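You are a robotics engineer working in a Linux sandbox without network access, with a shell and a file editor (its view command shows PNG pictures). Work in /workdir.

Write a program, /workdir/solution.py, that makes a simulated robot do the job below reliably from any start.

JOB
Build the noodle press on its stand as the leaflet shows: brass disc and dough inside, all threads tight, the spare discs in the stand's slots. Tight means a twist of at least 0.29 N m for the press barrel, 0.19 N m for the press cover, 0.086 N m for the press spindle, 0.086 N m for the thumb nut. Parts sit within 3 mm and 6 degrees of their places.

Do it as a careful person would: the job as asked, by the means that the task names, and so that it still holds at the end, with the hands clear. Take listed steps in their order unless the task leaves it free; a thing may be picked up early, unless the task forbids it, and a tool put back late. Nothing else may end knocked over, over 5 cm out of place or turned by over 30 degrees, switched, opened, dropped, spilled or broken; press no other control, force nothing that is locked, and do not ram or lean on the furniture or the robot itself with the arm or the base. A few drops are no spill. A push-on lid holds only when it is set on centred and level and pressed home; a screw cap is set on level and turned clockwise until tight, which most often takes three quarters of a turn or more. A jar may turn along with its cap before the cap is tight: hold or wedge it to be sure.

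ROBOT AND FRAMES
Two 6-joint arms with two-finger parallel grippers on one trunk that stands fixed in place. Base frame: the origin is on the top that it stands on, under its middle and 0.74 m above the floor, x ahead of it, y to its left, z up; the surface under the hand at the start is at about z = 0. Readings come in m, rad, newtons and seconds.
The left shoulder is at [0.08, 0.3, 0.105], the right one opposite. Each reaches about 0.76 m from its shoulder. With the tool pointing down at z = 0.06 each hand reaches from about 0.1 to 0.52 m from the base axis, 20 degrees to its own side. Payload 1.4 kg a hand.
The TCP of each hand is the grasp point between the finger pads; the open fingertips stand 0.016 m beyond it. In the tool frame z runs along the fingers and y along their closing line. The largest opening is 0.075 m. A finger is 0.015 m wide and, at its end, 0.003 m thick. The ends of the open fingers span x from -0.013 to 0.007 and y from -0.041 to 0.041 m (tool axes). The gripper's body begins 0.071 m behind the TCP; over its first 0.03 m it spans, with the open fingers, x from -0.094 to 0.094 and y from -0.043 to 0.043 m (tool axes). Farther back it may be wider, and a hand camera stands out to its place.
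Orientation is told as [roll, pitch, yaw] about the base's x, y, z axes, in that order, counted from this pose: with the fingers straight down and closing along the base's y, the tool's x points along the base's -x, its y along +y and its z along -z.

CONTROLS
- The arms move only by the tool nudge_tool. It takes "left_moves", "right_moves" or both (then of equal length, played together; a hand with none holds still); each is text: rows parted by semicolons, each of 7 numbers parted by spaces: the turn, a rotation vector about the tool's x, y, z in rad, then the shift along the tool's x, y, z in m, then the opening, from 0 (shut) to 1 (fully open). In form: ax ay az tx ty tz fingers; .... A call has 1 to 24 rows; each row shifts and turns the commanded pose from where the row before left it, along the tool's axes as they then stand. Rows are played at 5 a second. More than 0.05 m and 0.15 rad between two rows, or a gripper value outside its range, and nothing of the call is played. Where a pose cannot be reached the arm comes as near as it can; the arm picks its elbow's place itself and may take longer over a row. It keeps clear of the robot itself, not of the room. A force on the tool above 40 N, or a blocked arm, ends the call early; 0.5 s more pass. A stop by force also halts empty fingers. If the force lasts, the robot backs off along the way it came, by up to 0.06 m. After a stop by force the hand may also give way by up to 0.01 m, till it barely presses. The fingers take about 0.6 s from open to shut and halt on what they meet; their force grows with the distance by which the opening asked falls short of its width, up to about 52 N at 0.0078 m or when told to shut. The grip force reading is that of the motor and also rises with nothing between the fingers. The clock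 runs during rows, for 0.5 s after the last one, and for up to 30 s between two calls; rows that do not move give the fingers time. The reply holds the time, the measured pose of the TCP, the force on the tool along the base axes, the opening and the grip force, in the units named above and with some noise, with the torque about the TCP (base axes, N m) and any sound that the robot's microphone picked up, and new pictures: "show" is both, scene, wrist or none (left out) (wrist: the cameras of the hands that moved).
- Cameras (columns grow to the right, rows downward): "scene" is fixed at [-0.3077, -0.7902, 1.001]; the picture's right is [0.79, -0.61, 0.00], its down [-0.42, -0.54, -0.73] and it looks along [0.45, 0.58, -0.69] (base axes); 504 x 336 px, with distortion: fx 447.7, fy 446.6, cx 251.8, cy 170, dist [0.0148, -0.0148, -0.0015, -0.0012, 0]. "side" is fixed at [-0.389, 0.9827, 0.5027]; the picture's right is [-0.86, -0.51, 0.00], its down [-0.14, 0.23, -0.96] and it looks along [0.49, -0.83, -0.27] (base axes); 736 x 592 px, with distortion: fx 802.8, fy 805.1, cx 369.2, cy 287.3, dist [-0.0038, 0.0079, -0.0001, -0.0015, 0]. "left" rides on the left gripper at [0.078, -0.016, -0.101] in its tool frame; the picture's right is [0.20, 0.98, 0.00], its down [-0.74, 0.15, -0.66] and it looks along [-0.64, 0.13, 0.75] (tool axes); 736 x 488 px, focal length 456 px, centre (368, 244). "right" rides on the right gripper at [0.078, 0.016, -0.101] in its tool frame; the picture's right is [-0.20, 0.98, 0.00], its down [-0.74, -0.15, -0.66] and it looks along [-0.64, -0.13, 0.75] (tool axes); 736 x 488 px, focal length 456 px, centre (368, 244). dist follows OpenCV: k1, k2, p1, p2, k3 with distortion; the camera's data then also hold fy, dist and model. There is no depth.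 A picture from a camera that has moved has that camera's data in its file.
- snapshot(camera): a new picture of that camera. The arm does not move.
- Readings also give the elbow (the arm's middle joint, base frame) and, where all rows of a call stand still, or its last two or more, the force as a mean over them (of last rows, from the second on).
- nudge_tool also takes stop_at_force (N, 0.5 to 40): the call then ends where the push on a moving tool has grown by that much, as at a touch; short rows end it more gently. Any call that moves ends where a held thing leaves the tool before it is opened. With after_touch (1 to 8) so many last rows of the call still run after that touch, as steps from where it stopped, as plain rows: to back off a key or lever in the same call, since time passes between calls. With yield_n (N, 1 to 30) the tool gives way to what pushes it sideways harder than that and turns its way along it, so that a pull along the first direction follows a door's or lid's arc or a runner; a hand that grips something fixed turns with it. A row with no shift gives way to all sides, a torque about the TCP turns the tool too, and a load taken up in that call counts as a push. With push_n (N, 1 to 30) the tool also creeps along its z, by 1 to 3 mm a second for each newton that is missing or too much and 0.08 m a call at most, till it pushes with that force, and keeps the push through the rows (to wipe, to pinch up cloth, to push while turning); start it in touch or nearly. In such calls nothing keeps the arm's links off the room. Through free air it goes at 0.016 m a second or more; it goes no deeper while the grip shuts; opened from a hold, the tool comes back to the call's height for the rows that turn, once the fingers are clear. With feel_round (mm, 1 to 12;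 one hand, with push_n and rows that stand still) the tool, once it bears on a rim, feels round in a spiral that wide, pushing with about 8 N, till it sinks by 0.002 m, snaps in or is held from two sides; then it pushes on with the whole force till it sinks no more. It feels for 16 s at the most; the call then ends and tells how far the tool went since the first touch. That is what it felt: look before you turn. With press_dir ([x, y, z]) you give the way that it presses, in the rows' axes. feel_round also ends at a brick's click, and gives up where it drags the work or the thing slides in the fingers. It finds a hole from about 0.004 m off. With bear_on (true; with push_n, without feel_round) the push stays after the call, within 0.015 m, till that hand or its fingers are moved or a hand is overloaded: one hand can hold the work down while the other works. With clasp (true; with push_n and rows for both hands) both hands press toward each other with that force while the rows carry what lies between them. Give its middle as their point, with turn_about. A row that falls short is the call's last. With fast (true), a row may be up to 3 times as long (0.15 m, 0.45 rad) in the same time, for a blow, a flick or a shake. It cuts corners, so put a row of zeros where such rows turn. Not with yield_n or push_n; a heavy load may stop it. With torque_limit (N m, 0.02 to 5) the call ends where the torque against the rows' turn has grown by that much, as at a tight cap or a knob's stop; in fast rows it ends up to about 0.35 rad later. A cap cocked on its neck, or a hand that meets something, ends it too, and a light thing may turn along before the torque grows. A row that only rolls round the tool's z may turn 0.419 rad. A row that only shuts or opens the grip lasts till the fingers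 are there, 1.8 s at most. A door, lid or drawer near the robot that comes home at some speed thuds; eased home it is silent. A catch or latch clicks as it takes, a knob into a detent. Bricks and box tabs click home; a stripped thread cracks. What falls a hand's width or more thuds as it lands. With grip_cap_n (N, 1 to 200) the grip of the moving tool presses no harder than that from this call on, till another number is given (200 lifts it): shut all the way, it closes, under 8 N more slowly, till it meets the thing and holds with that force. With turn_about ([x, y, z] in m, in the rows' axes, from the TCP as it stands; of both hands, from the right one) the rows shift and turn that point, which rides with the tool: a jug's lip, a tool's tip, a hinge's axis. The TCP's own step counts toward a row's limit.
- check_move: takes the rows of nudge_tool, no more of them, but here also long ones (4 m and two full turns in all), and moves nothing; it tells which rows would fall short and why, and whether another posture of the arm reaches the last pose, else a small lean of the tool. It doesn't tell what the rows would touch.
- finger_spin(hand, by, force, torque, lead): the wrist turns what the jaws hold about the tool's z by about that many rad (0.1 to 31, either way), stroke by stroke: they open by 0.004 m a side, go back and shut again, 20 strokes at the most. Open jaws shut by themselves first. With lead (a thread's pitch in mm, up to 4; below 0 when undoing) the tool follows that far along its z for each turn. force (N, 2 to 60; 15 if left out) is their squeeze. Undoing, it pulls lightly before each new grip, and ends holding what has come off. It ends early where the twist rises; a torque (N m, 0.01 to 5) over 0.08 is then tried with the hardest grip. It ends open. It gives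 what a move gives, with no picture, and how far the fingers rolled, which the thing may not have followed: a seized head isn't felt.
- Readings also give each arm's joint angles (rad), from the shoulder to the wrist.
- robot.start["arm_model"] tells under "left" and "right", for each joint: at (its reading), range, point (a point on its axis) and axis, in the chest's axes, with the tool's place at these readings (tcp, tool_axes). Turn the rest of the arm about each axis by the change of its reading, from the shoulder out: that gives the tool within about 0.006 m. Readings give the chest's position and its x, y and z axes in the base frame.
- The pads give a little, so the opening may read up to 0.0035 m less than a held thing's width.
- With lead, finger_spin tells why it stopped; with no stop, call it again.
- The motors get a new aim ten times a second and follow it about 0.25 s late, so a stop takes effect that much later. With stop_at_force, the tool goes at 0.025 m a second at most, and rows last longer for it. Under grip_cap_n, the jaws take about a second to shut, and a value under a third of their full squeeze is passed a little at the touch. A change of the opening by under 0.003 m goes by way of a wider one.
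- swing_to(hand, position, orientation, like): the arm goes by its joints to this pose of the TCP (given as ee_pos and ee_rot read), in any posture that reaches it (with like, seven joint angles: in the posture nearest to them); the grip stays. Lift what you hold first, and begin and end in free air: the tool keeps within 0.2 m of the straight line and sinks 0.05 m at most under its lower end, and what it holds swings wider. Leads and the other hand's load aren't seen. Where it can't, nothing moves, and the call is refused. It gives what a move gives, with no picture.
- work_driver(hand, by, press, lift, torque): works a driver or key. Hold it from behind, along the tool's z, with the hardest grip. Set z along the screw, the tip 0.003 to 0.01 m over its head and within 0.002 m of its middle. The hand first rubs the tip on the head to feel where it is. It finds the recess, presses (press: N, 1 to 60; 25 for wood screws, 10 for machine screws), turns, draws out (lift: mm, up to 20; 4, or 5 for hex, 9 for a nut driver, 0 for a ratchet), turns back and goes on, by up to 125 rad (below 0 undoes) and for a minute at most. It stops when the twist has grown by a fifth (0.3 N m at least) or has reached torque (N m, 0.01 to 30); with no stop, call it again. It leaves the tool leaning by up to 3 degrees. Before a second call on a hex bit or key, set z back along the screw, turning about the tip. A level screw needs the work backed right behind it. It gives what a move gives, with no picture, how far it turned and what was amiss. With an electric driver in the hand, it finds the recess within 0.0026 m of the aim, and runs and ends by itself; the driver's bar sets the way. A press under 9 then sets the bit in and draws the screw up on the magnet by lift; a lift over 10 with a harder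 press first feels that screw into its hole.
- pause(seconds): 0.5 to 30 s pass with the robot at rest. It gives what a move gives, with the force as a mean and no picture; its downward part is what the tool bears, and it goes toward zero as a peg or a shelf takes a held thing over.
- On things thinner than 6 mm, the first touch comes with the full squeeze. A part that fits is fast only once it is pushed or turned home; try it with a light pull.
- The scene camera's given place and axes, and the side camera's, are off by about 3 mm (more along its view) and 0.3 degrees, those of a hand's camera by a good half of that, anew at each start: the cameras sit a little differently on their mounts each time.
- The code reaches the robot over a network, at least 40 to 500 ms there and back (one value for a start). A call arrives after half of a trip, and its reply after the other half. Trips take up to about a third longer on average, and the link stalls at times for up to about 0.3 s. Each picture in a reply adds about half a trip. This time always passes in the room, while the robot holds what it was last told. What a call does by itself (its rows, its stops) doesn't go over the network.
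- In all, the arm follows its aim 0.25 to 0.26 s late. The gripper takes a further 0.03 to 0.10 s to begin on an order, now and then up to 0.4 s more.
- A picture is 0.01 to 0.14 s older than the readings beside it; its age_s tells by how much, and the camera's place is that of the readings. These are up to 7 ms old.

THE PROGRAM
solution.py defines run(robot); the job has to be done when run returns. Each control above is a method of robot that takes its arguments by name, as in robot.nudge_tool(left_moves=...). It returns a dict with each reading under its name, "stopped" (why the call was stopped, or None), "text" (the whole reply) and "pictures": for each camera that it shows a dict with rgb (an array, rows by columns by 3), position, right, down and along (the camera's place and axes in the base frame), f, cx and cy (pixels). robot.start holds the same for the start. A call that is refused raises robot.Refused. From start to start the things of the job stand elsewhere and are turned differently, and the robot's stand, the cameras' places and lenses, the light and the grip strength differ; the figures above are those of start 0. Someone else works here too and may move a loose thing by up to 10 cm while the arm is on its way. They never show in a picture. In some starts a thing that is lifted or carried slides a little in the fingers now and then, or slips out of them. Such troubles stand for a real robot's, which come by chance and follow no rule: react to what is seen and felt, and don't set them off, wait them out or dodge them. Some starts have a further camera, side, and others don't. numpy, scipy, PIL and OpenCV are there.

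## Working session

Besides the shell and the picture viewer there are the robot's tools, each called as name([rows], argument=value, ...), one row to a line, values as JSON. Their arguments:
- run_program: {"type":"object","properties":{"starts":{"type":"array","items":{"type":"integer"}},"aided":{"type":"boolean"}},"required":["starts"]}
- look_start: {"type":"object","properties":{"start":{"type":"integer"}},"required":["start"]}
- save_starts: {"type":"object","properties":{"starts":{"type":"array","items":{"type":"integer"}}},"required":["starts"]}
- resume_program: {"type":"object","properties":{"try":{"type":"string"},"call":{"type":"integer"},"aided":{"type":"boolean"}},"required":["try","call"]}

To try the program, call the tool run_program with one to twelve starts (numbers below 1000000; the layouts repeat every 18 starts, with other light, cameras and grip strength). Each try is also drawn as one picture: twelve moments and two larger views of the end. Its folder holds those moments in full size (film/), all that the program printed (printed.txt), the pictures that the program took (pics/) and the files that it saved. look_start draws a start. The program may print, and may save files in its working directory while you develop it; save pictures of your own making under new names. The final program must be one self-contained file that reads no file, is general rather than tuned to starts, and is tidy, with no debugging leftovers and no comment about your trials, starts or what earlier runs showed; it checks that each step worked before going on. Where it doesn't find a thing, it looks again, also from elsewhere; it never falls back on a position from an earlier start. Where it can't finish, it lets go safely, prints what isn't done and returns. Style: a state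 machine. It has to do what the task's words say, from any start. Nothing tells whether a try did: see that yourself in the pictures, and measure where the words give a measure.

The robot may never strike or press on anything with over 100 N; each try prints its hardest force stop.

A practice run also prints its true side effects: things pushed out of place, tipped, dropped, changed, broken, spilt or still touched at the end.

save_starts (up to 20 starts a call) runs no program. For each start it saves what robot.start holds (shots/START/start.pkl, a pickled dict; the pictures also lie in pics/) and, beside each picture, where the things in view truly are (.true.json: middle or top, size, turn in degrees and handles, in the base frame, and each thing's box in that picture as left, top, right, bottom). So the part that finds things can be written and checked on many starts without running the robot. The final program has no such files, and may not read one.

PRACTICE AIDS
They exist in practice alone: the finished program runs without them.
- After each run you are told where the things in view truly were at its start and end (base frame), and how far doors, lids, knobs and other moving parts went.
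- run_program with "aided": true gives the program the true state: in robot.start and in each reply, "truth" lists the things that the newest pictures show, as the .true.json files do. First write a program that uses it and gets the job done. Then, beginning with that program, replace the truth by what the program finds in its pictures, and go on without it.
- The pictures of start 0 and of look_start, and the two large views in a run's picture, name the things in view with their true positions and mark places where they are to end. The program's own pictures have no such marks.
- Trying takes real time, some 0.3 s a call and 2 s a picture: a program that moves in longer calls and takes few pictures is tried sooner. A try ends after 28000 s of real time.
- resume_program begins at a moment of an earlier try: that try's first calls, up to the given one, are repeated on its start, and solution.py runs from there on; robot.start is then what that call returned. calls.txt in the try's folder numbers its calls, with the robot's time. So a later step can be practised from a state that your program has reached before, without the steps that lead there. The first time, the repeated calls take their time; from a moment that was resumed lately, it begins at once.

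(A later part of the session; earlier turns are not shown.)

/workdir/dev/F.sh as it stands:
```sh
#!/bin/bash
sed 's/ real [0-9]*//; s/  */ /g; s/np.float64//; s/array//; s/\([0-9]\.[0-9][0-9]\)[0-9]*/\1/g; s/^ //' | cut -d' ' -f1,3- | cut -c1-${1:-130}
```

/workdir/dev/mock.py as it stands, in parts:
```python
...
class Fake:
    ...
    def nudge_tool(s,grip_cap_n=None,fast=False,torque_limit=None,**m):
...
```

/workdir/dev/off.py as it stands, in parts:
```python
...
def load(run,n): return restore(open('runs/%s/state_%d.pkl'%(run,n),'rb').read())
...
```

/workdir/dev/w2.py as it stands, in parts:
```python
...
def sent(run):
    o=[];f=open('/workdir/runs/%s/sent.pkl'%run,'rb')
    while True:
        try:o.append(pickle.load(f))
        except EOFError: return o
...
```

View /workdir/v/a.png

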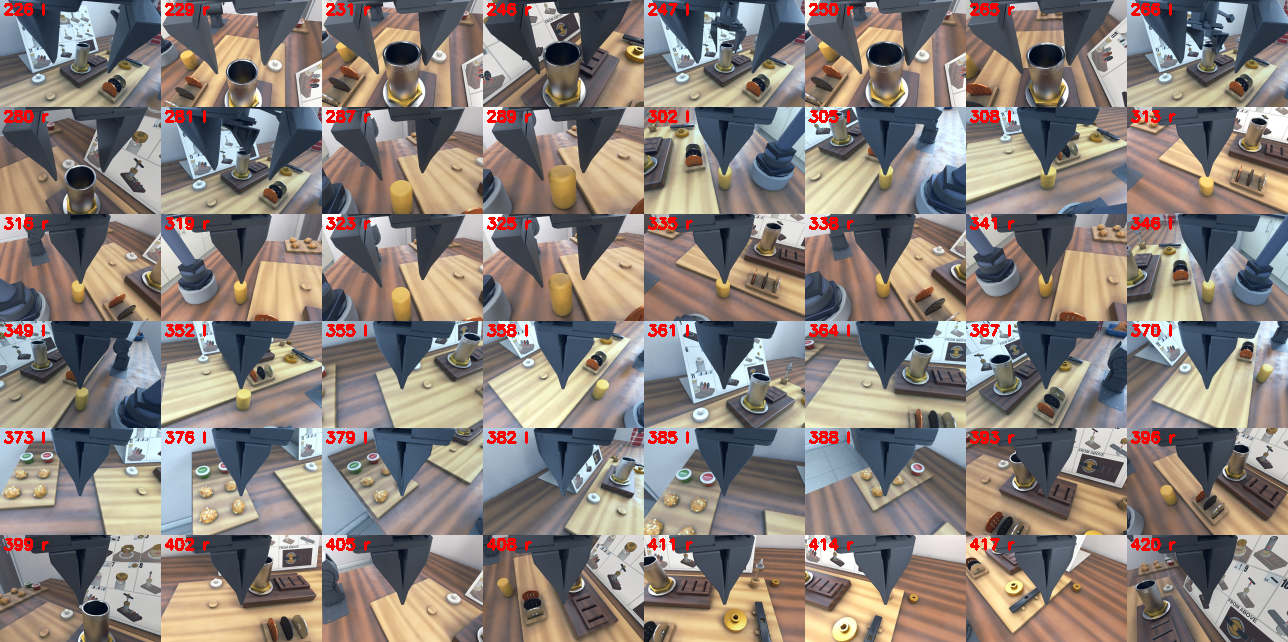

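```bash
cd /workdir && cat > dev/s3.py <<'E'
import glob,pickle,sys
for f in sorted(glob.glob('/workdir/runs/%s/sent.pkl'%sys.argv[1])):
    R=[]
    with open(f,'rb') as h:
        try:
            while 1: R.append(pickle.load(h))
        except EOFError: pass
    o=[];prev=None;k=0
    for i,r in enumerate(R):
        if r[2]=='dough roll':
            p=[q for q in R[:i] if q[1]==r[1]][-1]
            if p[2] is None: o.append('\n   %d [%.1f/%.1f]'%(r[0],p[8]['grip_width']*1e3,p[8]['grasp_force'])); k=0
            k+=1
            if k<6 or k%4==0: o.append('%.1f/%.1f'%(r[8]['grip_width']*1e3,r[8]['grasp_force']))
    if o: print(f.split('/')[-2].replace('_start','-'),' '.join(o)[3:])
E
python3 dev/s3.py '03[2457]*' | cut -c1-150; sed -n '289,300p;325,332p' runs/038_start207/calls.txt | tr '\n' ' '
```

```text
035-128  295 [31.4/4.2] 31.4/4.4 31.4/3.9 31.4/4.3 31.4/4.1 31.4/4.0 31.4/4.7 31.4/4.4 31.4/4.6 31.4/4.6
035-131  320 [31.6/5.9] 31.4/4.1 31.4/3.9 31.4/4.9 31.4/4.3 31.4/4.6 31.4/4.8 31.4/4.2 31.4/4.5 31.4/4.3
035-132  320 [32.5/2.8] 32.5/3.1 32.5/3.3 32.5/2.6 32.4/2.7 32.4/3.1 32.4/3.4 32.4/2.7 32.4/3.0 32.4/3.0
035-133  300 [30.1/6.2] 30.1/6.1 30.1/6.3 30.1/6.1 30.1/6.4 30.1/6.4 30.1/6.6 30.1/6.5 30.1/6.7 30.1/5.6
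035-134  331 [31.6/3.8] 31.3/4.4 31.3/4.2 31.3/4.6 31.3/4.0 31.3/4.1 31.3/4.5 31.3/4.1 31.3/4.1 31.3/4.6
035-135  292 [31.2/4.5] 30.8/4.9 30.8/4.7 30.8/4.8 30.8/4.6 30.8/4.5 30.8/4.4 30.8/4.4 30.8/5.0 30.8/4.3
035-143  285 [32.0/4.2] 32.0/3.2 32.0/3.2 32.0/3.6 32.0/3.7 32.0/3.7 32.0/3.5 32.0/3.5 32.0/3.6 32.0/3.7
037-162  317 [32.0/6.2] 31.2/3.8 31.2/4.0 31.2/4.5 31.2/4.1 31.2/3.8 31.2/4.4 31.2/4.3 31.2/4.1 31.2/3.6
037-164  500 [31.4/5.3] 31.1/4.3 
   533 [31.2/7.0] 30.8/4.4 30.8/4.8 30.8/4.5 30.8/4.1 30.9/5.0 30.8/4.2 30.8/4.4 30.8/5.1 30.8/4.8
037-169  334 [32.8/3.7] 32.5/3.3 
   362 [32.0/4.0] 32.0/3.5 32.0/3.6 32.0/4.1 32.0/3.4 32.0/3.8 32.0/3.8 32.0/3.7 32.0/4.0 32.0/3.7
037-171  311 [31.3/4.2] 31.2/4.6 
   339 [31.7/4.6] 31.6/4.6 31.6/4.2 31.6/3.8 31.6/4.2 31.6/4.1 31.6/3.9 31.6/4.0 31.6/4.1 31.6/4.3
037-177  324 [32.8/9.4] 31.5/3.4 
   354 [33.0/9.9] 30.7/0.2 
   379 [31.5/5.6] 31.2/4.6 31.2/4.6 31.2/4.7 31.2/4.4 31.2/4.3 31.2/4.8 31.2/4.5 31.2/5.2 31.2/5.1
037-179  328 [31.5/5.0] 31.5/3.9
289 498.3 s snapshot 290 499.9 s nudge_tool 291 501.0 s nudge_tool 292 502.1 s nudge_tool 293 503.3 s nudge_tool 294 505.7 s nudge_tool 295 507.8 s nudge_tool 296 508.9 s nudge_tool 297 510.5 s nudge_tool 298 511.1 s check_move 299 515.2 s nudge_tool 300 515.8 s check_move 325 567.4 s snapshot 326 569.0 s nudge_tool 327 570.2 s nudge_tool 328 571.4 s nudge_tool 329 572.5 s nudge_tool 330 575.4 s nudge_tool 331 576.5 s nudge_tool 332 578.0 s nudge_tool 
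```

```bash
cd /workdir && ls -t dev/y*.py dev/x*.py 2>/dev/null | head -20 | tr '\n' ' '; grep -l -i "dough" dev/y*.py dev/x*.py; for r in 020_start19 021_start* 023_start35 024_start38 032_start*; do d=$(ls -d runs/$r | head -1); echo "# $d"; grep -A9 "def shut" $d/solution.py | grep -v '"""\|^$\|def release' | cut -c1-140 | head -7; grep -A2 "DOUGH: Kind" $d/solution.py | tail -2 | cut -c1-110; done 2>/dev/null | head -60; python3 dev/s3.py '02[4-9]*' | cut -c1-150
```

```text
dev/y9.py dev/y8b.py dev/y8a.py dev/y8.py dev/y7.py dev/y6.py dev/y5.py dev/y4.py dev/y3.py dev/y1.py dev/y2.py dev/x7.py dev/x6.py dev/x3.py dev/x4.py dev/x5.py dev/x2.py dev/x1.py dev/y2.py
dev/y4.py
dev/y8a.py
dev/y8b.py
dev/x2.py
dev/x6.py
# runs/020_start19
                side_grips(38, 36, 0, SLANTS + [68]), 4, reversible=True, pinch=33 * MM,
                pinched=Shape(Prism(circle(1) * [39.2, 33.5], 0, 56, bevel=6))),
# runs/021_start18
                side_grips(38, 36, 0, SLANTS + [68]), 4, reversible=True, pinch=33 * MM,
                pinched=Shape(Prism(circle(1) * [39.2, 33.5], 0, 56, bevel=6))),
# runs/023_start35
    def shut(self, squeeze, rows=1):
        self.opening, self.grip_cap = 0, squeeze
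        self.send([joints(self.hand, self.command)] * rows)
        self.aim, self.lead, self.trim, self.load = self.angles, 0.0, 0.0, None
        self.send([self.aim])
        self.opening = min(opening, FULL_OPENING)
        self.send([self.aim] * 2)
                side_grips(38, 36, 0, SLANTS + [68]), 3.5, 0.8, reversible=True,
                pinched=Shape(Prism(circle(1) * [39.5, 33], 0, 56, bevel=6))),
# runs/024_start38
    def shut(self, squeeze, openings=(0,)):
        self.grip_cap = squeeze
        for self.opening in openings:
            self.send([joints(self.hand, self.command)])
        self.aim, self.lead, self.trim, self.load = self.angles, 0.0, 0.0, None
        self.send([self.aim])
        self.opening = min(opening, FULL_OPENING)
                side_grips(38, 38, 0, SLANTS + [68]), 6, 0.8, reversible=True,
                closing=(42, 37.5, 34, 30.5, 30.5),
# runs/032_start66
024-53  306 [30.4/1.5] 30.4/1.6 30.4/1.0 30.4/1.5 30.4/1.3 30.4/1.8 30.4/1.8 30.4/1.8 30.4/1.9
025-59  107 [32.0/3.2] 32.0/3.3 32.0/3.6 32.0/3.3 32.0/3.5 32.0/3.6 32.0/3.3 
   136 [30.8/4.6] 30.8/5.0 30.8/5.3 30.8/4.3 30.8/5.1 30.8/5.1 30.8/5.3 
   166 [32.0/3.9] 32.0/4.2 32.0/4.0 32.0/3.6 32.0/3.7 32.0/4.4 32.0/4.4
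025-62  109 [31.3/4.7] 31.3/4.4 31.3/4.3 31.3/4.1 31.3/4.2 31.3/4.0 31.3/4.1 
   139 [32.3/4.0] 32.3/3.3 32.3/3.4 32.3/3.3 32.3/3.2 32.3/3.1 32.3/3.0 
   169 [31.3/4.4] 31.3/4.9 31.3/4.2 31.3/4.4 31.3/4.6 31.3/4.8 31.3/4.5
025-66  107 [33.1/2.9] 33.1/2.5 33.1/1.9 33.1/2.8 33.1/2.0 33.1/2.8 33.1/2.2 
   136 [31.9/3.1] 27.1/9.1 27.4/7.1 27.4/6.7 27.4/6.9 27.4/7.1 27.4/7.3 27.4/7.0 
   166 [28.6/4.4] 28.6/4.9 28.6/4.7 28.6/4.6 28.6/4.6 28.6/4.4 28.6/4.4
025-68  118 [31.5/4.2] 31.5/4.2 31.5/3.8 31.5/3.9 31.5/4.0 31.5/3.2 31.5/4.0 
   149 [30.8/5.3] 30.6/5.1 30.6/4.6 30.6/4.9 30.6/5.3 30.6/4.8 30.6/5.0 
   178 [31.5/3.6] 31.5/4.0 31.5/3.9 31.5/3.7 31.5/4.6 31.5/4.0 31.5/4.3
025-78  109 [31.6/3.8] 31.6/4.3 31.6/4.3 31.6/3.8 31.6/4.0 31.6/3.7 31.6/3.9 
   138 [31.0/4.3] 31.0/4.8 31.0/4.8 31.0/4.5 31.0/4.1 31.0/4.4 31.0/4.4 31.0/4.7 
   166 [31.7/3.2] 31.7/3.5 31.7/3.6 31.7/3.3 31.7/3.3 31.7/3.7 31.7/2.5 31.7/3.6
```

```bash
cd /workdir && cat dev/y4.py dev/y2.py | cut -c1-200; grep -n "def shut" -A9 runs/025_start59/solution.py | cut -c1-120; for r in 024_start38 024_start51 024_start53 024_start41 024_start42; do grep -A14 "== pick dough" runs/$r/log.txt | grep "width\|SETB" | grep -v "in hand" | dev/F.sh 50 | tr '\n' ';'; echo; done; for r in runs/02[0123]_*; do grep -A14 "== pick dough" $r/log.txt | grep "width" | head -2| sed 's/.*width//' | tr '\n' ';'; done; cat runs/038_start207/pics/0{90,91}*.json | head -c 600
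```

```text
def ends_hook(job,state):
    if state.__name__!='pick' or job.step.name!=RING: return
    room=job.room
    V=job.eyes.look_around(room.middle(BARREL)+0.02*Z,(0.14,0.155,0.17,0.19,0.21),0.07); keep('ends',V,room.places[BARREL])
    job.step=STEPS[3]
    for k in range(3):
        job.pick(); arm=job.arm; dbg('lifted',arm.width/MM,arm.reply[arm.hand+'_grasp_force']); tell(DOUGH)
        job.target=job.room.levelled(job.step.kind,arm.tool@arm.held); job.regrip()
    raise RuntimeError('DONE')
HOOKS.append(ends_hook)
ALL={s.name:s for s in STEPS}
def vbase(s,room):
    if s.name in SPARES: return room.stand @ pose(SLOT_Y[s.name] * MM * Y) @ ON_EDGE
    h=0;p=s.parent
    while p: h+=ALL[p].seat; p=ALL[p].parent
    return shifted(room.stand,h*Z)
Step.base=vbase
CFG={1:(4,0,BARREL),11:(3,0,RING),13:(4,0,COVER),16:(5.5,0,PISTON),10:(2,0,BARREL),9:(4,0,NUT),3:(3,0,RING),17:(5,0,NUT),0:(4,0,COVER),8:(3,0,BARREL),2:(4,0,RING),15:(3,0,COVER)}
def setup(job,state):
    if state.__name__=='wake':
        cap,pinch,other=CFG[layout()]; dbg('layout',layout(),CFG[layout()])
        KINDS[DOUGH].squeeze=cap; KINDS[DOUGH].pinch=pinch
        STEPS[:]=[ALL[DOUGH],ALL[other]]+[ALL[n] for n in SPARES]
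HOOKS.append(setup)
_aim=Job.aim
def aim(self):
    if self.step.name in SPARES: return _aim(self)
    arm=self.arm; home=arm.aimed
    for d in (-Z,X*-1,Y):
        arm.move(shifted(home,0.02*d),step_mm=5); dbg('out',d,(arm.aim-arm.angles)*1e3,(arm.aimed-arm.tool)[:3,3]/MM)
        arm.move(home,step_mm=5); dbg('back',d,(arm.aim-arm.angles)*1e3,(arm.aimed-arm.tool)[:3,3]/MM,'w',arm.width/MM,arm.reply[arm.hand+'_grasp_force'])
    if self.step.name!=DOUGH:
        for k in [0.5,1,1.5,2,2,1,0.5,0,-0.5,-1,-1.5,-1.5]:
            arm.send([arm.aim+k*FRICTION_LAG]); dbg('stair',k,(arm.angles-arm.aim)/FRICTION_LAG)
    self.eyes.see_load(arm,self.eyes.look(arm)); tell(self.step.name)
    pl=self.planner; places=(self.room.resting(pl.kind,np.eye(4),pl.free_spots())[:,None]@pl.kind.symmetries).reshape(-1,4,4)
    self.target=places[pl.taking(shifted(places,3*MM*Z),arm,inv(arm.held),self.grip).argmin()]
    arm.travel(stand_off(self.target@inv(arm.held)))
    self.set_down(); tell(self.step.name); self.room.mounted.append(self.step.name)
    return self.choose_step
Job.aim=aim
1045:    def shut(self, squeeze):
1046-        """Closes the fingers. For a light squeeze they creep, and must be there within the call."""
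1047-        self.opening, self.grip_cap = 0, squeeze
1048-        self.send([joints(self.hand, self.command)] * (14 if squeeze < 8 else 1))
1049-
1050-    def release(self, opening):
1051-        """Takes the strain off the arm, and opens the fingers."""
1052-        self.aim, self.lead, self.trim, self.load = self.angles, 0.0, 0.0, None
1053-        self.send([self.aim])
1054-        self.opening = min(opening, FULL_OPENING)
282 SETBACK stopped in row 1 (right hand): the hel;300 SETBACK stopped in row 1 (right hand): the hel;317 SETBACK stopped in row 1 (right hand): the hel;
290 SETBACK stopped in row 1 (left hand): the held;308 SETBACK stopped in row 1 (right hand): the hel;328 SETBACK stopped in row 1 (left hand): the held;335 SETBACK the dough roll isn't where it was;
287 SETBACK stopped in row 1 (left hand): the held;305 width 30.40 1.50;


 33.00 0.00; 33.00; 32.50 0.50; 32.50; 33.30 2.50; 33.30; 31.90 3.30; 31.90; 30.00 6.00; 30.00; 32.00 3.20; 32.00; 34.80 1.60; 34.80; 31.60 3.70; 31.60; 31.80 3.20; 32.00; 30.00 6.80; 30.00; 31.30 4.20; 31.40 4.20; 31.30 4.40; 31.60 3.50; 29.50 7.60; 31.80 4.00; 33.10 2.20; 31.80 3.90;{"position": [0.1484, -0.5131, 0.2718], "right": [-0.6273, 0.7771, -0.0504], "down": [0.5844, 0.5125, 0.6292], "along": [0.5147, 0.3652, -0.7757], "f": 455.8, "cx": 368.0, "cy": 244.0, "age_s": 0.029}cat: 'runs/038_start207/pics/090*.json': No such file or directory
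```

```bash
cd /workdir && cat > dev/s4.py <<'E'
import glob,pickle,sys
def recs(run):
    R=[]
    with open('/workdir/runs/%s/sent.pkl'%run,'rb') as h:
        try:
            while 1: R.append(pickle.load(h))
        except EOFError: pass
    return R
def times(run): return {int(l.split()[0]):float(l.split()[1]) for l in open('/workdir/runs/%s/calls.txt'%run) if l[0].isdigit()}
if __name__=='__main__':
  for a in sys.argv[1:]:
    run,lo,hi=a.split(':'); T=times(run)
    print(run,' '.join('%d(%.1fs):%.1f/%.1f'%(r[0],T[r[0]]-T[r[0]-1],r[8]['grip_width']*1e3,r[8]['grasp_force']) for r in recs(run) if int(lo)<=r[0]<=int(hi)))
E
python3 dev/s4.py 024_start53:282:289 024_start53:300:306 024_start38:277:285 024_start38:295:301 024_start38:312:318 024_start51:285:292 024_start51:303:309 037_start177:321:325 037_start177:351:356 037_start177:376:380 035_start133:297:301 035_start132:317:321 037_start164:530:534 025_start66:133:137; grep -n "pinch\b" -B2 -A2 runs/020_start19/solution.py | tail -12 | cut -c1-130; grep -n "def shut\|def grip\|def squeeze" -A6 runs/020_start19/solution.py | cut -c1-130
```

```text
024_start53 282(1.1s):54.0/0.1 283(1.1s):54.0/0.1 284(1.2s):54.0/0.0 285(1.4s):42.2/0.0 286(1.3s):38.2/0.1 287(1.8s):34.2/0.1 288(1.6s):33.6/0.5 289(1.4s):45.8/0.1
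024_start53 300(1.1s):53.8/0.1 301(1.7s):40.9/0.3 302(1.2s):36.1/0.2 303(1.2s):31.0/37.1 304(1.1s):30.6/2.1 305(1.1s):30.4/1.5 306(2.1s):30.4/1.6
024_start38 277(0.8s):53.6/0.1 278(0.8s):53.6/0.0 279(0.8s):53.6/0.0 280(1.3s):41.6/0.1 281(1.0s):37.6/0.7 282(1.3s):36.9/0.0 283(1.0s):33.8/2.0 284(0.8s):33.8/1.7 285(1.2s):45.8/0.0
024_start38 295(0.8s):53.8/0.1 296(0.8s):53.8/0.0 297(1.5s):40.9/0.0 298(1.3s):42.0/0.1 299(0.8s):33.8/2.8 300(1.3s):32.5/10.2 301(0.8s):31.4/4.5
024_start38 312(0.8s):54.3/0.1 313(0.8s):54.3/0.2 314(1.4s):41.4/0.1 315(1.3s):37.4/0.3 316(1.7s):34.0/1.8 317(1.6s):33.1/15.8
024_start51 285(0.8s):53.9/0.1 286(0.8s):53.9/0.0 287(0.9s):53.9/0.0 288(1.2s):42.2/0.1 289(0.8s):38.1/0.1 290(1.5s):37.5/0.0 291(0.8s):32.2/2.6 292(1.0s):49.3/0.1
024_start51 303(0.9s):53.6/0.1 304(0.8s):53.6/0.1 305(0.8s):53.6/0.1 306(1.4s):43.4/0.0 307(1.0s):37.5/0.0 308(1.5s):33.8/1.6 309(0.8s):33.8/1.4
037_start177 321(0.8s):54.0/0.0 322(0.9s):54.0/0.0 323(2.1s):32.8/9.4 324(1.8s):31.5/3.4
037_start177 351(0.8s):54.0/0.2 352(0.8s):54.0/0.1 353(2.3s):33.0/9.9 354(1.8s):30.7/0.2 355(0.8s):30.7/0.0 356(1.2s):42.8/0.1
037_start177 376(0.8s):53.5/0.1 377(0.8s):53.5/0.1 378(2.5s):31.5/5.6 379(1.9s):31.2/4.6
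035_start133 297(0.9s):53.2/0.1 298(1.0s):53.2/0.0 299(3.0s):30.1/6.2 300(2.0s):30.1/6.1
035_start132 317(0.9s):54.8/0.0 318(0.9s):54.8/0.0 319(2.2s):32.5/2.8 320(1.9s):32.5/3.1
037_start164 530(0.8s):54.0/0.1 531(0.8s):54.0/0.2 532(2.1s):31.2/7.0 533(1.8s):30.8/4.4
025_start66 133(1.1s):54.1/0.1 134(1.2s):54.1/0.1 135(4.9s):31.9/3.1 136(2.7s):27.1/9.1
1613-            dbg("at grip", twist_between(room.places[name] @ tool, arm.tool) / U)
1614:        arm.set_fingers(kind.pinch, rows=4)
1615-        dbg("width", arm.width / MM, arm.reply[arm.hand + "_grasp_force"])
1616:        if abs(arm.width - (kind.pinch or self.grip.width)) > 4.5 * MM:
1617-            room.lose(name, room.middle(name))
1618-            raise Setback("the fingers missed the %s" % name)
--
1788-            return self.wake
1789-        for arm in self.arms:
1790:            if arm.load and arm.width < (self.step.kind.pinch or self.grip.width) - 5 * MM:
1791-                self.let_go(arm)
1792-            if not arm.load and arm.opening < arm.width - MM:
```

```bash
cd /workdir && cat > dev/z1.py <<'E'
def run(robot):
    t=[robot.start['time']]
    def go(o,n,cap=3.5,z=0):
        r=robot.nudge_tool(**{H+'_moves':';'.join(['0 0 0 0 0 %f %f'%(z,o/75)]*n)},grip_cap_n=cap); d=r['time']-t[0]; t[0]=r['time']
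        w=r[H+'_grip_width']*1e3; s.append('%.1fs %.1f/%.1f%s'%(d,w,r[H+'_grasp_force'],'!'*bool(r['stopped']))); return w
    for k in range(CYCLES):
        s=[]; w=go(0,N,CAP); go(w-1.8,4,CAP,-0.001); go(w-1.8,4,CAP,0.001); go(54,3,CAP); print(s[0],s[2][4:],end=' | ')
H='right';N=10;CYCLES=24;CAP=3.5
E
cp dev/z1.py solution.py
```

```text
(no output)
```

resume_program(try="038_start207", call=293)

```text
start 207: the program ran to its end; ended at 735 s after 96 calls; force stops 0; side effects: wj sev dough broken; picture: runs/040_start207/film.png
truly, at the start (base frame, m): six-sided ring middle [0.222, 0.198, 0.02], turned 30.0 degrees; brass disc middle [0.3, 0.065, 0.021], turned -90.0 degrees; steel disc middle [0.201, -0.13, 0.035], turned 180.0 degrees; copper disc middle [0.201, -0.07, 0.035], turned 180.0 degrees; black disc middle [0.201, -0.1, 0.035], turned 180.0 degrees; dough roll middle [0.13, -0.002, 0.028], turned -149.0 degrees; piston middle [0.388, 0.061, 0.024], turned -144.0 degrees; cross handle middle [0.245, -0.355, 0.025], turned 0.0 degrees; press barrel middle [0.316, 0.23, 0.043], turned -91.0 degrees; press cover middle [0.246, -0.29, 0.025], turned -156.0 degrees; press spindle middle [0.375, -0.355, 0.064], turned -90.0 degrees; thumb nut middle [0.395, -0.433, 0.01], turned 60.0 degrees; egg pakoda middle [0.394, 0.371, 0.025], turned -60.0 degrees; red chutney pot middle [0.478, 0.371, 0.026], turned -90.0 degrees; egg pakoda middle [0.318, 0.371, 0.025], turned 160.0 degrees; platter middle [0.4, 0.41, 0.006], turned -90.0 degrees
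truly, at the end (base frame, m): brass disc middle [0.33, -0.075, 0.042], turned -109.0 degrees; steel disc middle [0.201, -0.13, 0.035], turned 180.0 degrees; copper disc middle [0.201, -0.07, 0.035], turned 180.0 degrees; black disc middle [0.201, -0.1, 0.035], turned 180.0 degrees; dough roll middle [0.128, -0.006, 0.028], turned -151.0 degrees; piston middle [0.388, 0.061, 0.024], turned -144.0 degrees; cross handle middle [0.245, -0.355, 0.025], turned 0.0 degrees; press barrel middle [0.33, -0.075, 0.085], turned 80.0 degrees; press cover middle [0.246, -0.29, 0.025], turned -156.0 degrees; press spindle middle [0.375, -0.355, 0.064], turned -90.0 degrees; thumb nut middle [0.395, -0.433, 0.01], turned 60.0 degrees; bamboo parts board middle [0.29, -0.1, 0.02], turned -90.0 degrees; egg pakoda middle [0.318, 0.371, 0.025], turned 160.0 degrees; egg pakoda middle [0.394, 0.371, 0.025], turned -60.0 degrees; press stand middle [0.33, -0.12, 0.031], turned -90.0 degrees; egg pakoda middle [0.318, 0.449, 0.025], turned 90.0 degrees
4.0s 29.7/6.1  29.7/6.8 | 4.2s 31.5/3.2  31.5/3.3 | 4.1s 31.5/3.8  31.5/4.3 | 4.2s 32.2/2.1  32.2/3.1 | 4.1s 32.0/3.1  32.0/3.7 | 4.3s 30.4/5.2  30.4/5.1 | 4.2s 30.6/4.4  30.6/4.8 | 4.2s 31.5/3.4  31.5/3.5 | 4.1s 31.5/4.0  31.5/3.3 | 4.1s 32.0/2.9  32.0/3.2 | 4.2s 31.7/3.0  31.7/2.7 | 4.2s 31.5/3.1  31.5/3.0 | 4.3s 31.5/3.8  31.5/2.9 | 4.1s 29.2/6.9  29.2/7.0 | 4.2s 29.2/7.2  29.2/7.6 | 4.7s 26.2/20.6  25.8/7.3 | 4.5s 25.8/7.2  25.8/6.9 | 4.6s 26.5/5.4  26.5/5.5 | 5.1s 23.5/7.6  23.5/7.3 | 5.1s 23.5/6.3  23.5/6.7 | 5.1s 21.9/8.0  22.1/7.2 | 5.3s 22.1/6.4  22.1/6.3 | 4.8s 23.0/4.0  23.0/4.2 | 4.7s 23.0/4.8  23.0/4.3 |
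```

```bash
cd /workdir && cat > dev/z2.py <<'E'
def run(robot):
    t=[robot.start['time']]
    def go(os,cap=200,z=0):
        r=robot.nudge_tool(**{H+'_moves':';'.join(['0 0 0 0 0 %f %f'%(z,o/75) for o in os])},grip_cap_n=cap); d=r['time']-t[0]; t[0]=r['time']
        w=r[H+'_grip_width']*1e3; s.append('%.1f/%.1f%s'%(w,r[H+'_grasp_force'],'!'*bool(r['stopped']))); return w
    for os in PLANS:
        print('\n',os,end=': ')
        for k in range(CYCLES):
            s=[]; w=go(os); go(os[-1:]*4,z=-0.001); go(os[-1:]*4,z=0.001); go([54]*3); print(s[0],s[2],end=' | ')
H='right';CYCLES=6
PLANS=[[33]*4,[31.5]*4,[42,38,34.7]+[31.5]*4,[42,38,34.3]+[30.7]*4,[30.7]*4]
E
cp dev/z2.py solution.py
```

```text
(no output)
```

resume_program(try="038_start207", call=293)

```text
start 207: the program ran to its end; ended at 725 s after 120 calls; force stops 0; side effects: wj sev dough broken; picture: runs/041_start207/film.png
truly, at the start (base frame, m): six-sided ring middle [0.222, 0.198, 0.02], turned 30.0 degrees; brass disc middle [0.3, 0.065, 0.021], turned -90.0 degrees; steel disc middle [0.201, -0.13, 0.035], turned 180.0 degrees; copper disc middle [0.201, -0.07, 0.035], turned 180.0 degrees; black disc middle [0.201, -0.1, 0.035], turned 180.0 degrees; dough roll middle [0.13, -0.002, 0.028], turned -149.0 degrees; piston middle [0.388, 0.061, 0.024], turned -144.0 degrees; cross handle middle [0.245, -0.355, 0.025], turned 0.0 degrees; press barrel middle [0.316, 0.23, 0.043], turned -91.0 degrees; press cover middle [0.246, -0.29, 0.025], turned -156.0 degrees; press spindle middle [0.375, -0.355, 0.064], turned -90.0 degrees; thumb nut middle [0.395, -0.433, 0.01], turned 60.0 degrees; egg pakoda middle [0.394, 0.371, 0.025], turned -60.0 degrees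; red chutney pot middle [0.478, 0.371, 0.026], turned -90.0 degrees; egg pakoda middle [0.318, 0.371, 0.025], turned 160.0 degrees; platter middle [0.4, 0.41, 0.006], turned -90.0 degrees
truly, at the end (base frame, m): six-sided ring middle [0.33, -0.075, 0.046], turned -34.0 degrees; steel disc middle [0.201, -0.13, 0.035], turned 180.0 degrees; copper disc middle [0.201, -0.07, 0.035], turned 180.0 degrees; black disc middle [0.201, -0.1, 0.035], turned 180.0 degrees; dough roll middle [0.128, -0.008, 0.028], turned -151.0 degrees; piston middle [0.388, 0.061, 0.024], turned -144.0 degrees; cross handle middle [0.245, -0.355, 0.025], turned 0.0 degrees; press barrel middle [0.33, -0.075, 0.085], turned 80.0 degrees; press cover middle [0.246, -0.29, 0.025], turned -156.0 degrees; press spindle middle [0.375, -0.355, 0.064], turned -90.0 degrees; thumb nut middle [0.395, -0.433, 0.01], turned 60.0 degrees; bamboo parts board middle [0.29, -0.1, 0.02], turned -90.0 degrees; egg pakoda middle [0.318, 0.371, 0.025], turned 160.0 degrees; egg pakoda middle [0.394, 0.371, 0.025], turned -60.0 degrees; press stand middle [0.33, -0.12, 0.031], turned -90.0 degrees; egg pakoda middle [0.318, 0.449, 0.025], turned 90.0 degrees

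 [33, 33, 33, 33]: 32.9/1.6! 32.9/2.3 | 33.4/1.7 33.4/1.8 | 36.1/0.0! 33.4/1.8 | 36.3/0.0! 33.1/1.7 | 36.6/0.1! 33.1/1.7 | 35.7/0.0! 32.9/1.9 | 
 [31.5, 31.5, 31.5, 31.5]: 32.4/6.5! 31.7/3.6 | 34.5/1.4! 31.5/3.8 | 32.2/3.3 32.2/3.0 | 31.7/3.1 31.7/3.2 | 34.7/0.1! 31.7/3.1 | 34.7/0.1! 31.7/3.5 | 
 [42, 38, 34.7, 31.5, 31.5, 31.5, 31.5]: 34.7/0.0! 31.7/3.4 | 34.7/0.0! 31.7/2.9 | 34.7/0.0! 31.7/3.2 | 34.7/0.1! 31.5/0.6 | 31.5/0.0 31.5/0.5 | 32.0/1.2 31.7/1.0 | 
 [42, 38, 34.3, 30.7, 30.7, 30.7, 30.7]: 30.4/0.5 30.6/0.5 | 30.6/0.9 30.6/0.7 | 30.8/0.3 30.8/0.2 | 30.8/0.1 30.8/0.9 | 30.8/0.0 30.8/0.1 | 30.8/0.2 30.8/0.1 | 
 [30.7, 30.7, 30.7, 30.7]: 30.8/0.0 30.8/0.0 | 30.8/0.4 30.8/0.6 | 30.8/0.1 30.8/0.0 | 30.8/0.1 30.8/0.0 | 30.8/0.5 30.8/0.1 | 30.8/0.2 30.8/0.1 |
```

```bash
cd /workdir && cat > dev/z3.py <<'E'
def run(robot):
    t=[robot.start['time']]
    def go(os,z=0):
        r=robot.nudge_tool(**{H+'_moves':';'.join(['0 0 0 0 0 %f %f'%(z,o/75) for o in os])},grip_cap_n=CAP); d=r['time']-t[0]; t[0]=r['time']
        w=r[H+'_grip_width']*1e3; s.append('%.1f:%.1f/%.1f%s'%(d,w,r[H+'_grasp_force'],'!'*bool(r['stopped']))); return w,r[H+'_grasp_force'],r['stopped']
    for k in range(CYCLES):
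        s=[]
        for os in PLAN:
            for _ in range(3):
                if not go(os)[2]: break
        w,f,_=go(os[-1:]*2,z=0.0002*(-1)**k); print(*s,end=' | '); go([54])
        if w+f/1.2<33.3: print('DENT'); break
H='right';CYCLES=24;CAP=200
PLAN=[[34.6],[31.4]]
E
cp dev/z3.py solution.py
```

```text
(no output)
```

resume_program(try="038_start207", call=293)

```text
start 207: the program ran to its end; ended at 656 s after 110 calls; force stops 0; side effects: wj sev dough broken; picture: runs/042_start207/film.png
truly, at the start (base frame, m): six-sided ring middle [0.222, 0.198, 0.02], turned 30.0 degrees; brass disc middle [0.3, 0.065, 0.021], turned -90.0 degrees; steel disc middle [0.201, -0.13, 0.035], turned 180.0 degrees; copper disc middle [0.201, -0.07, 0.035], turned 180.0 degrees; black disc middle [0.201, -0.1, 0.035], turned 180.0 degrees; dough roll middle [0.13, -0.002, 0.028], turned -149.0 degrees; piston middle [0.388, 0.061, 0.024], turned -144.0 degrees; cross handle middle [0.245, -0.355, 0.025], turned 0.0 degrees; press barrel middle [0.316, 0.23, 0.043], turned -91.0 degrees; press cover middle [0.246, -0.29, 0.025], turned -156.0 degrees; press spindle middle [0.375, -0.355, 0.064], turned -90.0 degrees; thumb nut middle [0.395, -0.433, 0.01], turned 60.0 degrees; egg pakoda middle [0.394, 0.371, 0.025], turned -60.0 degrees; red chutney pot middle [0.478, 0.371, 0.026], turned -90.0 degrees; egg pakoda middle [0.318, 0.371, 0.025], turned 160.0 degrees; platter middle [0.4, 0.41, 0.006], turned -90.0 degrees
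truly, at the end (base frame, m): six-sided ring middle [0.33, -0.075, 0.046], turned -34.0 degrees; steel disc middle [0.201, -0.13, 0.035], turned 180.0 degrees; copper disc middle [0.201, -0.07, 0.035], turned 180.0 degrees; black disc middle [0.201, -0.1, 0.035], turned 180.0 degrees; dough roll middle [0.13, -0.001, 0.028], turned -151.0 degrees; piston middle [0.388, 0.061, 0.024], turned -144.0 degrees; cross handle middle [0.245, -0.355, 0.025], turned 0.0 degrees; press barrel middle [0.33, -0.075, 0.085], turned 80.0 degrees; press cover middle [0.246, -0.29, 0.025], turned -156.0 degrees; press spindle middle [0.375, -0.355, 0.064], turned -90.0 degrees; thumb nut middle [0.395, -0.433, 0.01], turned 60.0 degrees; bamboo parts board middle [0.29, -0.1, 0.02], turned -90.0 degrees; egg pakoda middle [0.318, 0.371, 0.025], turned 160.0 degrees; egg pakoda middle [0.394, 0.371, 0.025], turned -60.0 degrees; press stand middle [0.33, -0.12, 0.031], turned -90.0 degrees; egg pakoda middle [0.318, 0.449, 0.025], turned 90.0 degrees
1.4:34.7/1.1 1.7:31.5/4.1! 1.2:31.5/3.8 1.3:31.5/3.6 | 1.8:34.7/1.5! 1.1:34.7/0.8 1.7:31.5/3.4! 1.1:31.5/3.8 1.5:31.5/4.6 | 1.8:34.5/0.8! 1.1:34.5/0.8 1.6:31.3/4.2! 1.2:31.3/4.0 1.4:31.3/3.4 | 1.7:34.5/1.4! 1.1:34.5/1.3 1.6:34.3/0.0! 1.7:31.5/3.1 1.3:31.5/3.5 | 1.3:34.7/1.3 2.0:31.5/3.8! 1.1:31.5/3.4 1.4:31.5/3.1 | 1.8:34.7/0.7! 1.2:34.7/1.0 1.7:31.5/4.0! 1.1:31.5/4.1 1.4:31.5/3.8 | 1.9:34.5/1.2! 1.2:34.5/1.3 1.5:31.3/4.1! 1.2:31.3/4.4 1.3:31.3/3.8 | 1.8:34.5/0.8! 1.1:34.5/1.5 1.5:34.3/0.1! 1.1:31.5/3.9! 1.2:31.5/3.4 1.4:31.5/3.3 | 1.7:34.7/1.3! 1.2:34.7/1.0 1.6:31.5/3.7! 1.2:31.5/3.9 1.3:31.5/3.9 | 1.8:34.5/0.9! 1.2:34.5/1.1 1.6:31.3/4.3! 1.1:31.3/4.3 1.4:31.3/3.9 | 1.7:34.5/1.2! 1.1:34.5/0.9 1.6:33.4/11.9! 1.1:31.7/3.7 1.3:31.7/3.5 | 1.8:35.9/4.3!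 1.1:37.3/4.5! 1.2:34.7/0.8 1.1:31.5/4.0 1.1:31.5/3.4! | 1.8:34.7/1.2! 1.1:34.7/1.5 1.7:31.5/3.7! 1.1:31.5/3.8 1.4:31.5/3.7 | 1.7:34.5/0.7! 1.2:34.5/0.8 1.6:31.3/4.1! 1.1:31.3/4.9 1.4:31.3/4.3 | 1.6:34.5/1.4! 1.1:34.5/1.8 1.6:34.3/0.4! 1.1:31.7/3.4 1.4:31.7/3.3 | 1.7:38.0/0.2! 1.2:35.0/0.7 1.5:34.7/0.0! 1.1:32.0/3.2 1.4:32.0/2.7 | 1.7:36.1/4.2! 1.1:34.3/1.1 1.7:34.0/12.0! 1.2:31.7/3.3 1.3:31.7/3.9 | 1.4:34.7/0.5 1.2:31.5/3.5 1.1:31.5/3.9! | 1.3:34.7/0.9 1.5:32.0/0.0! 1.7:31.1/0.9 1.3:31.1/0.9 | DENT
```

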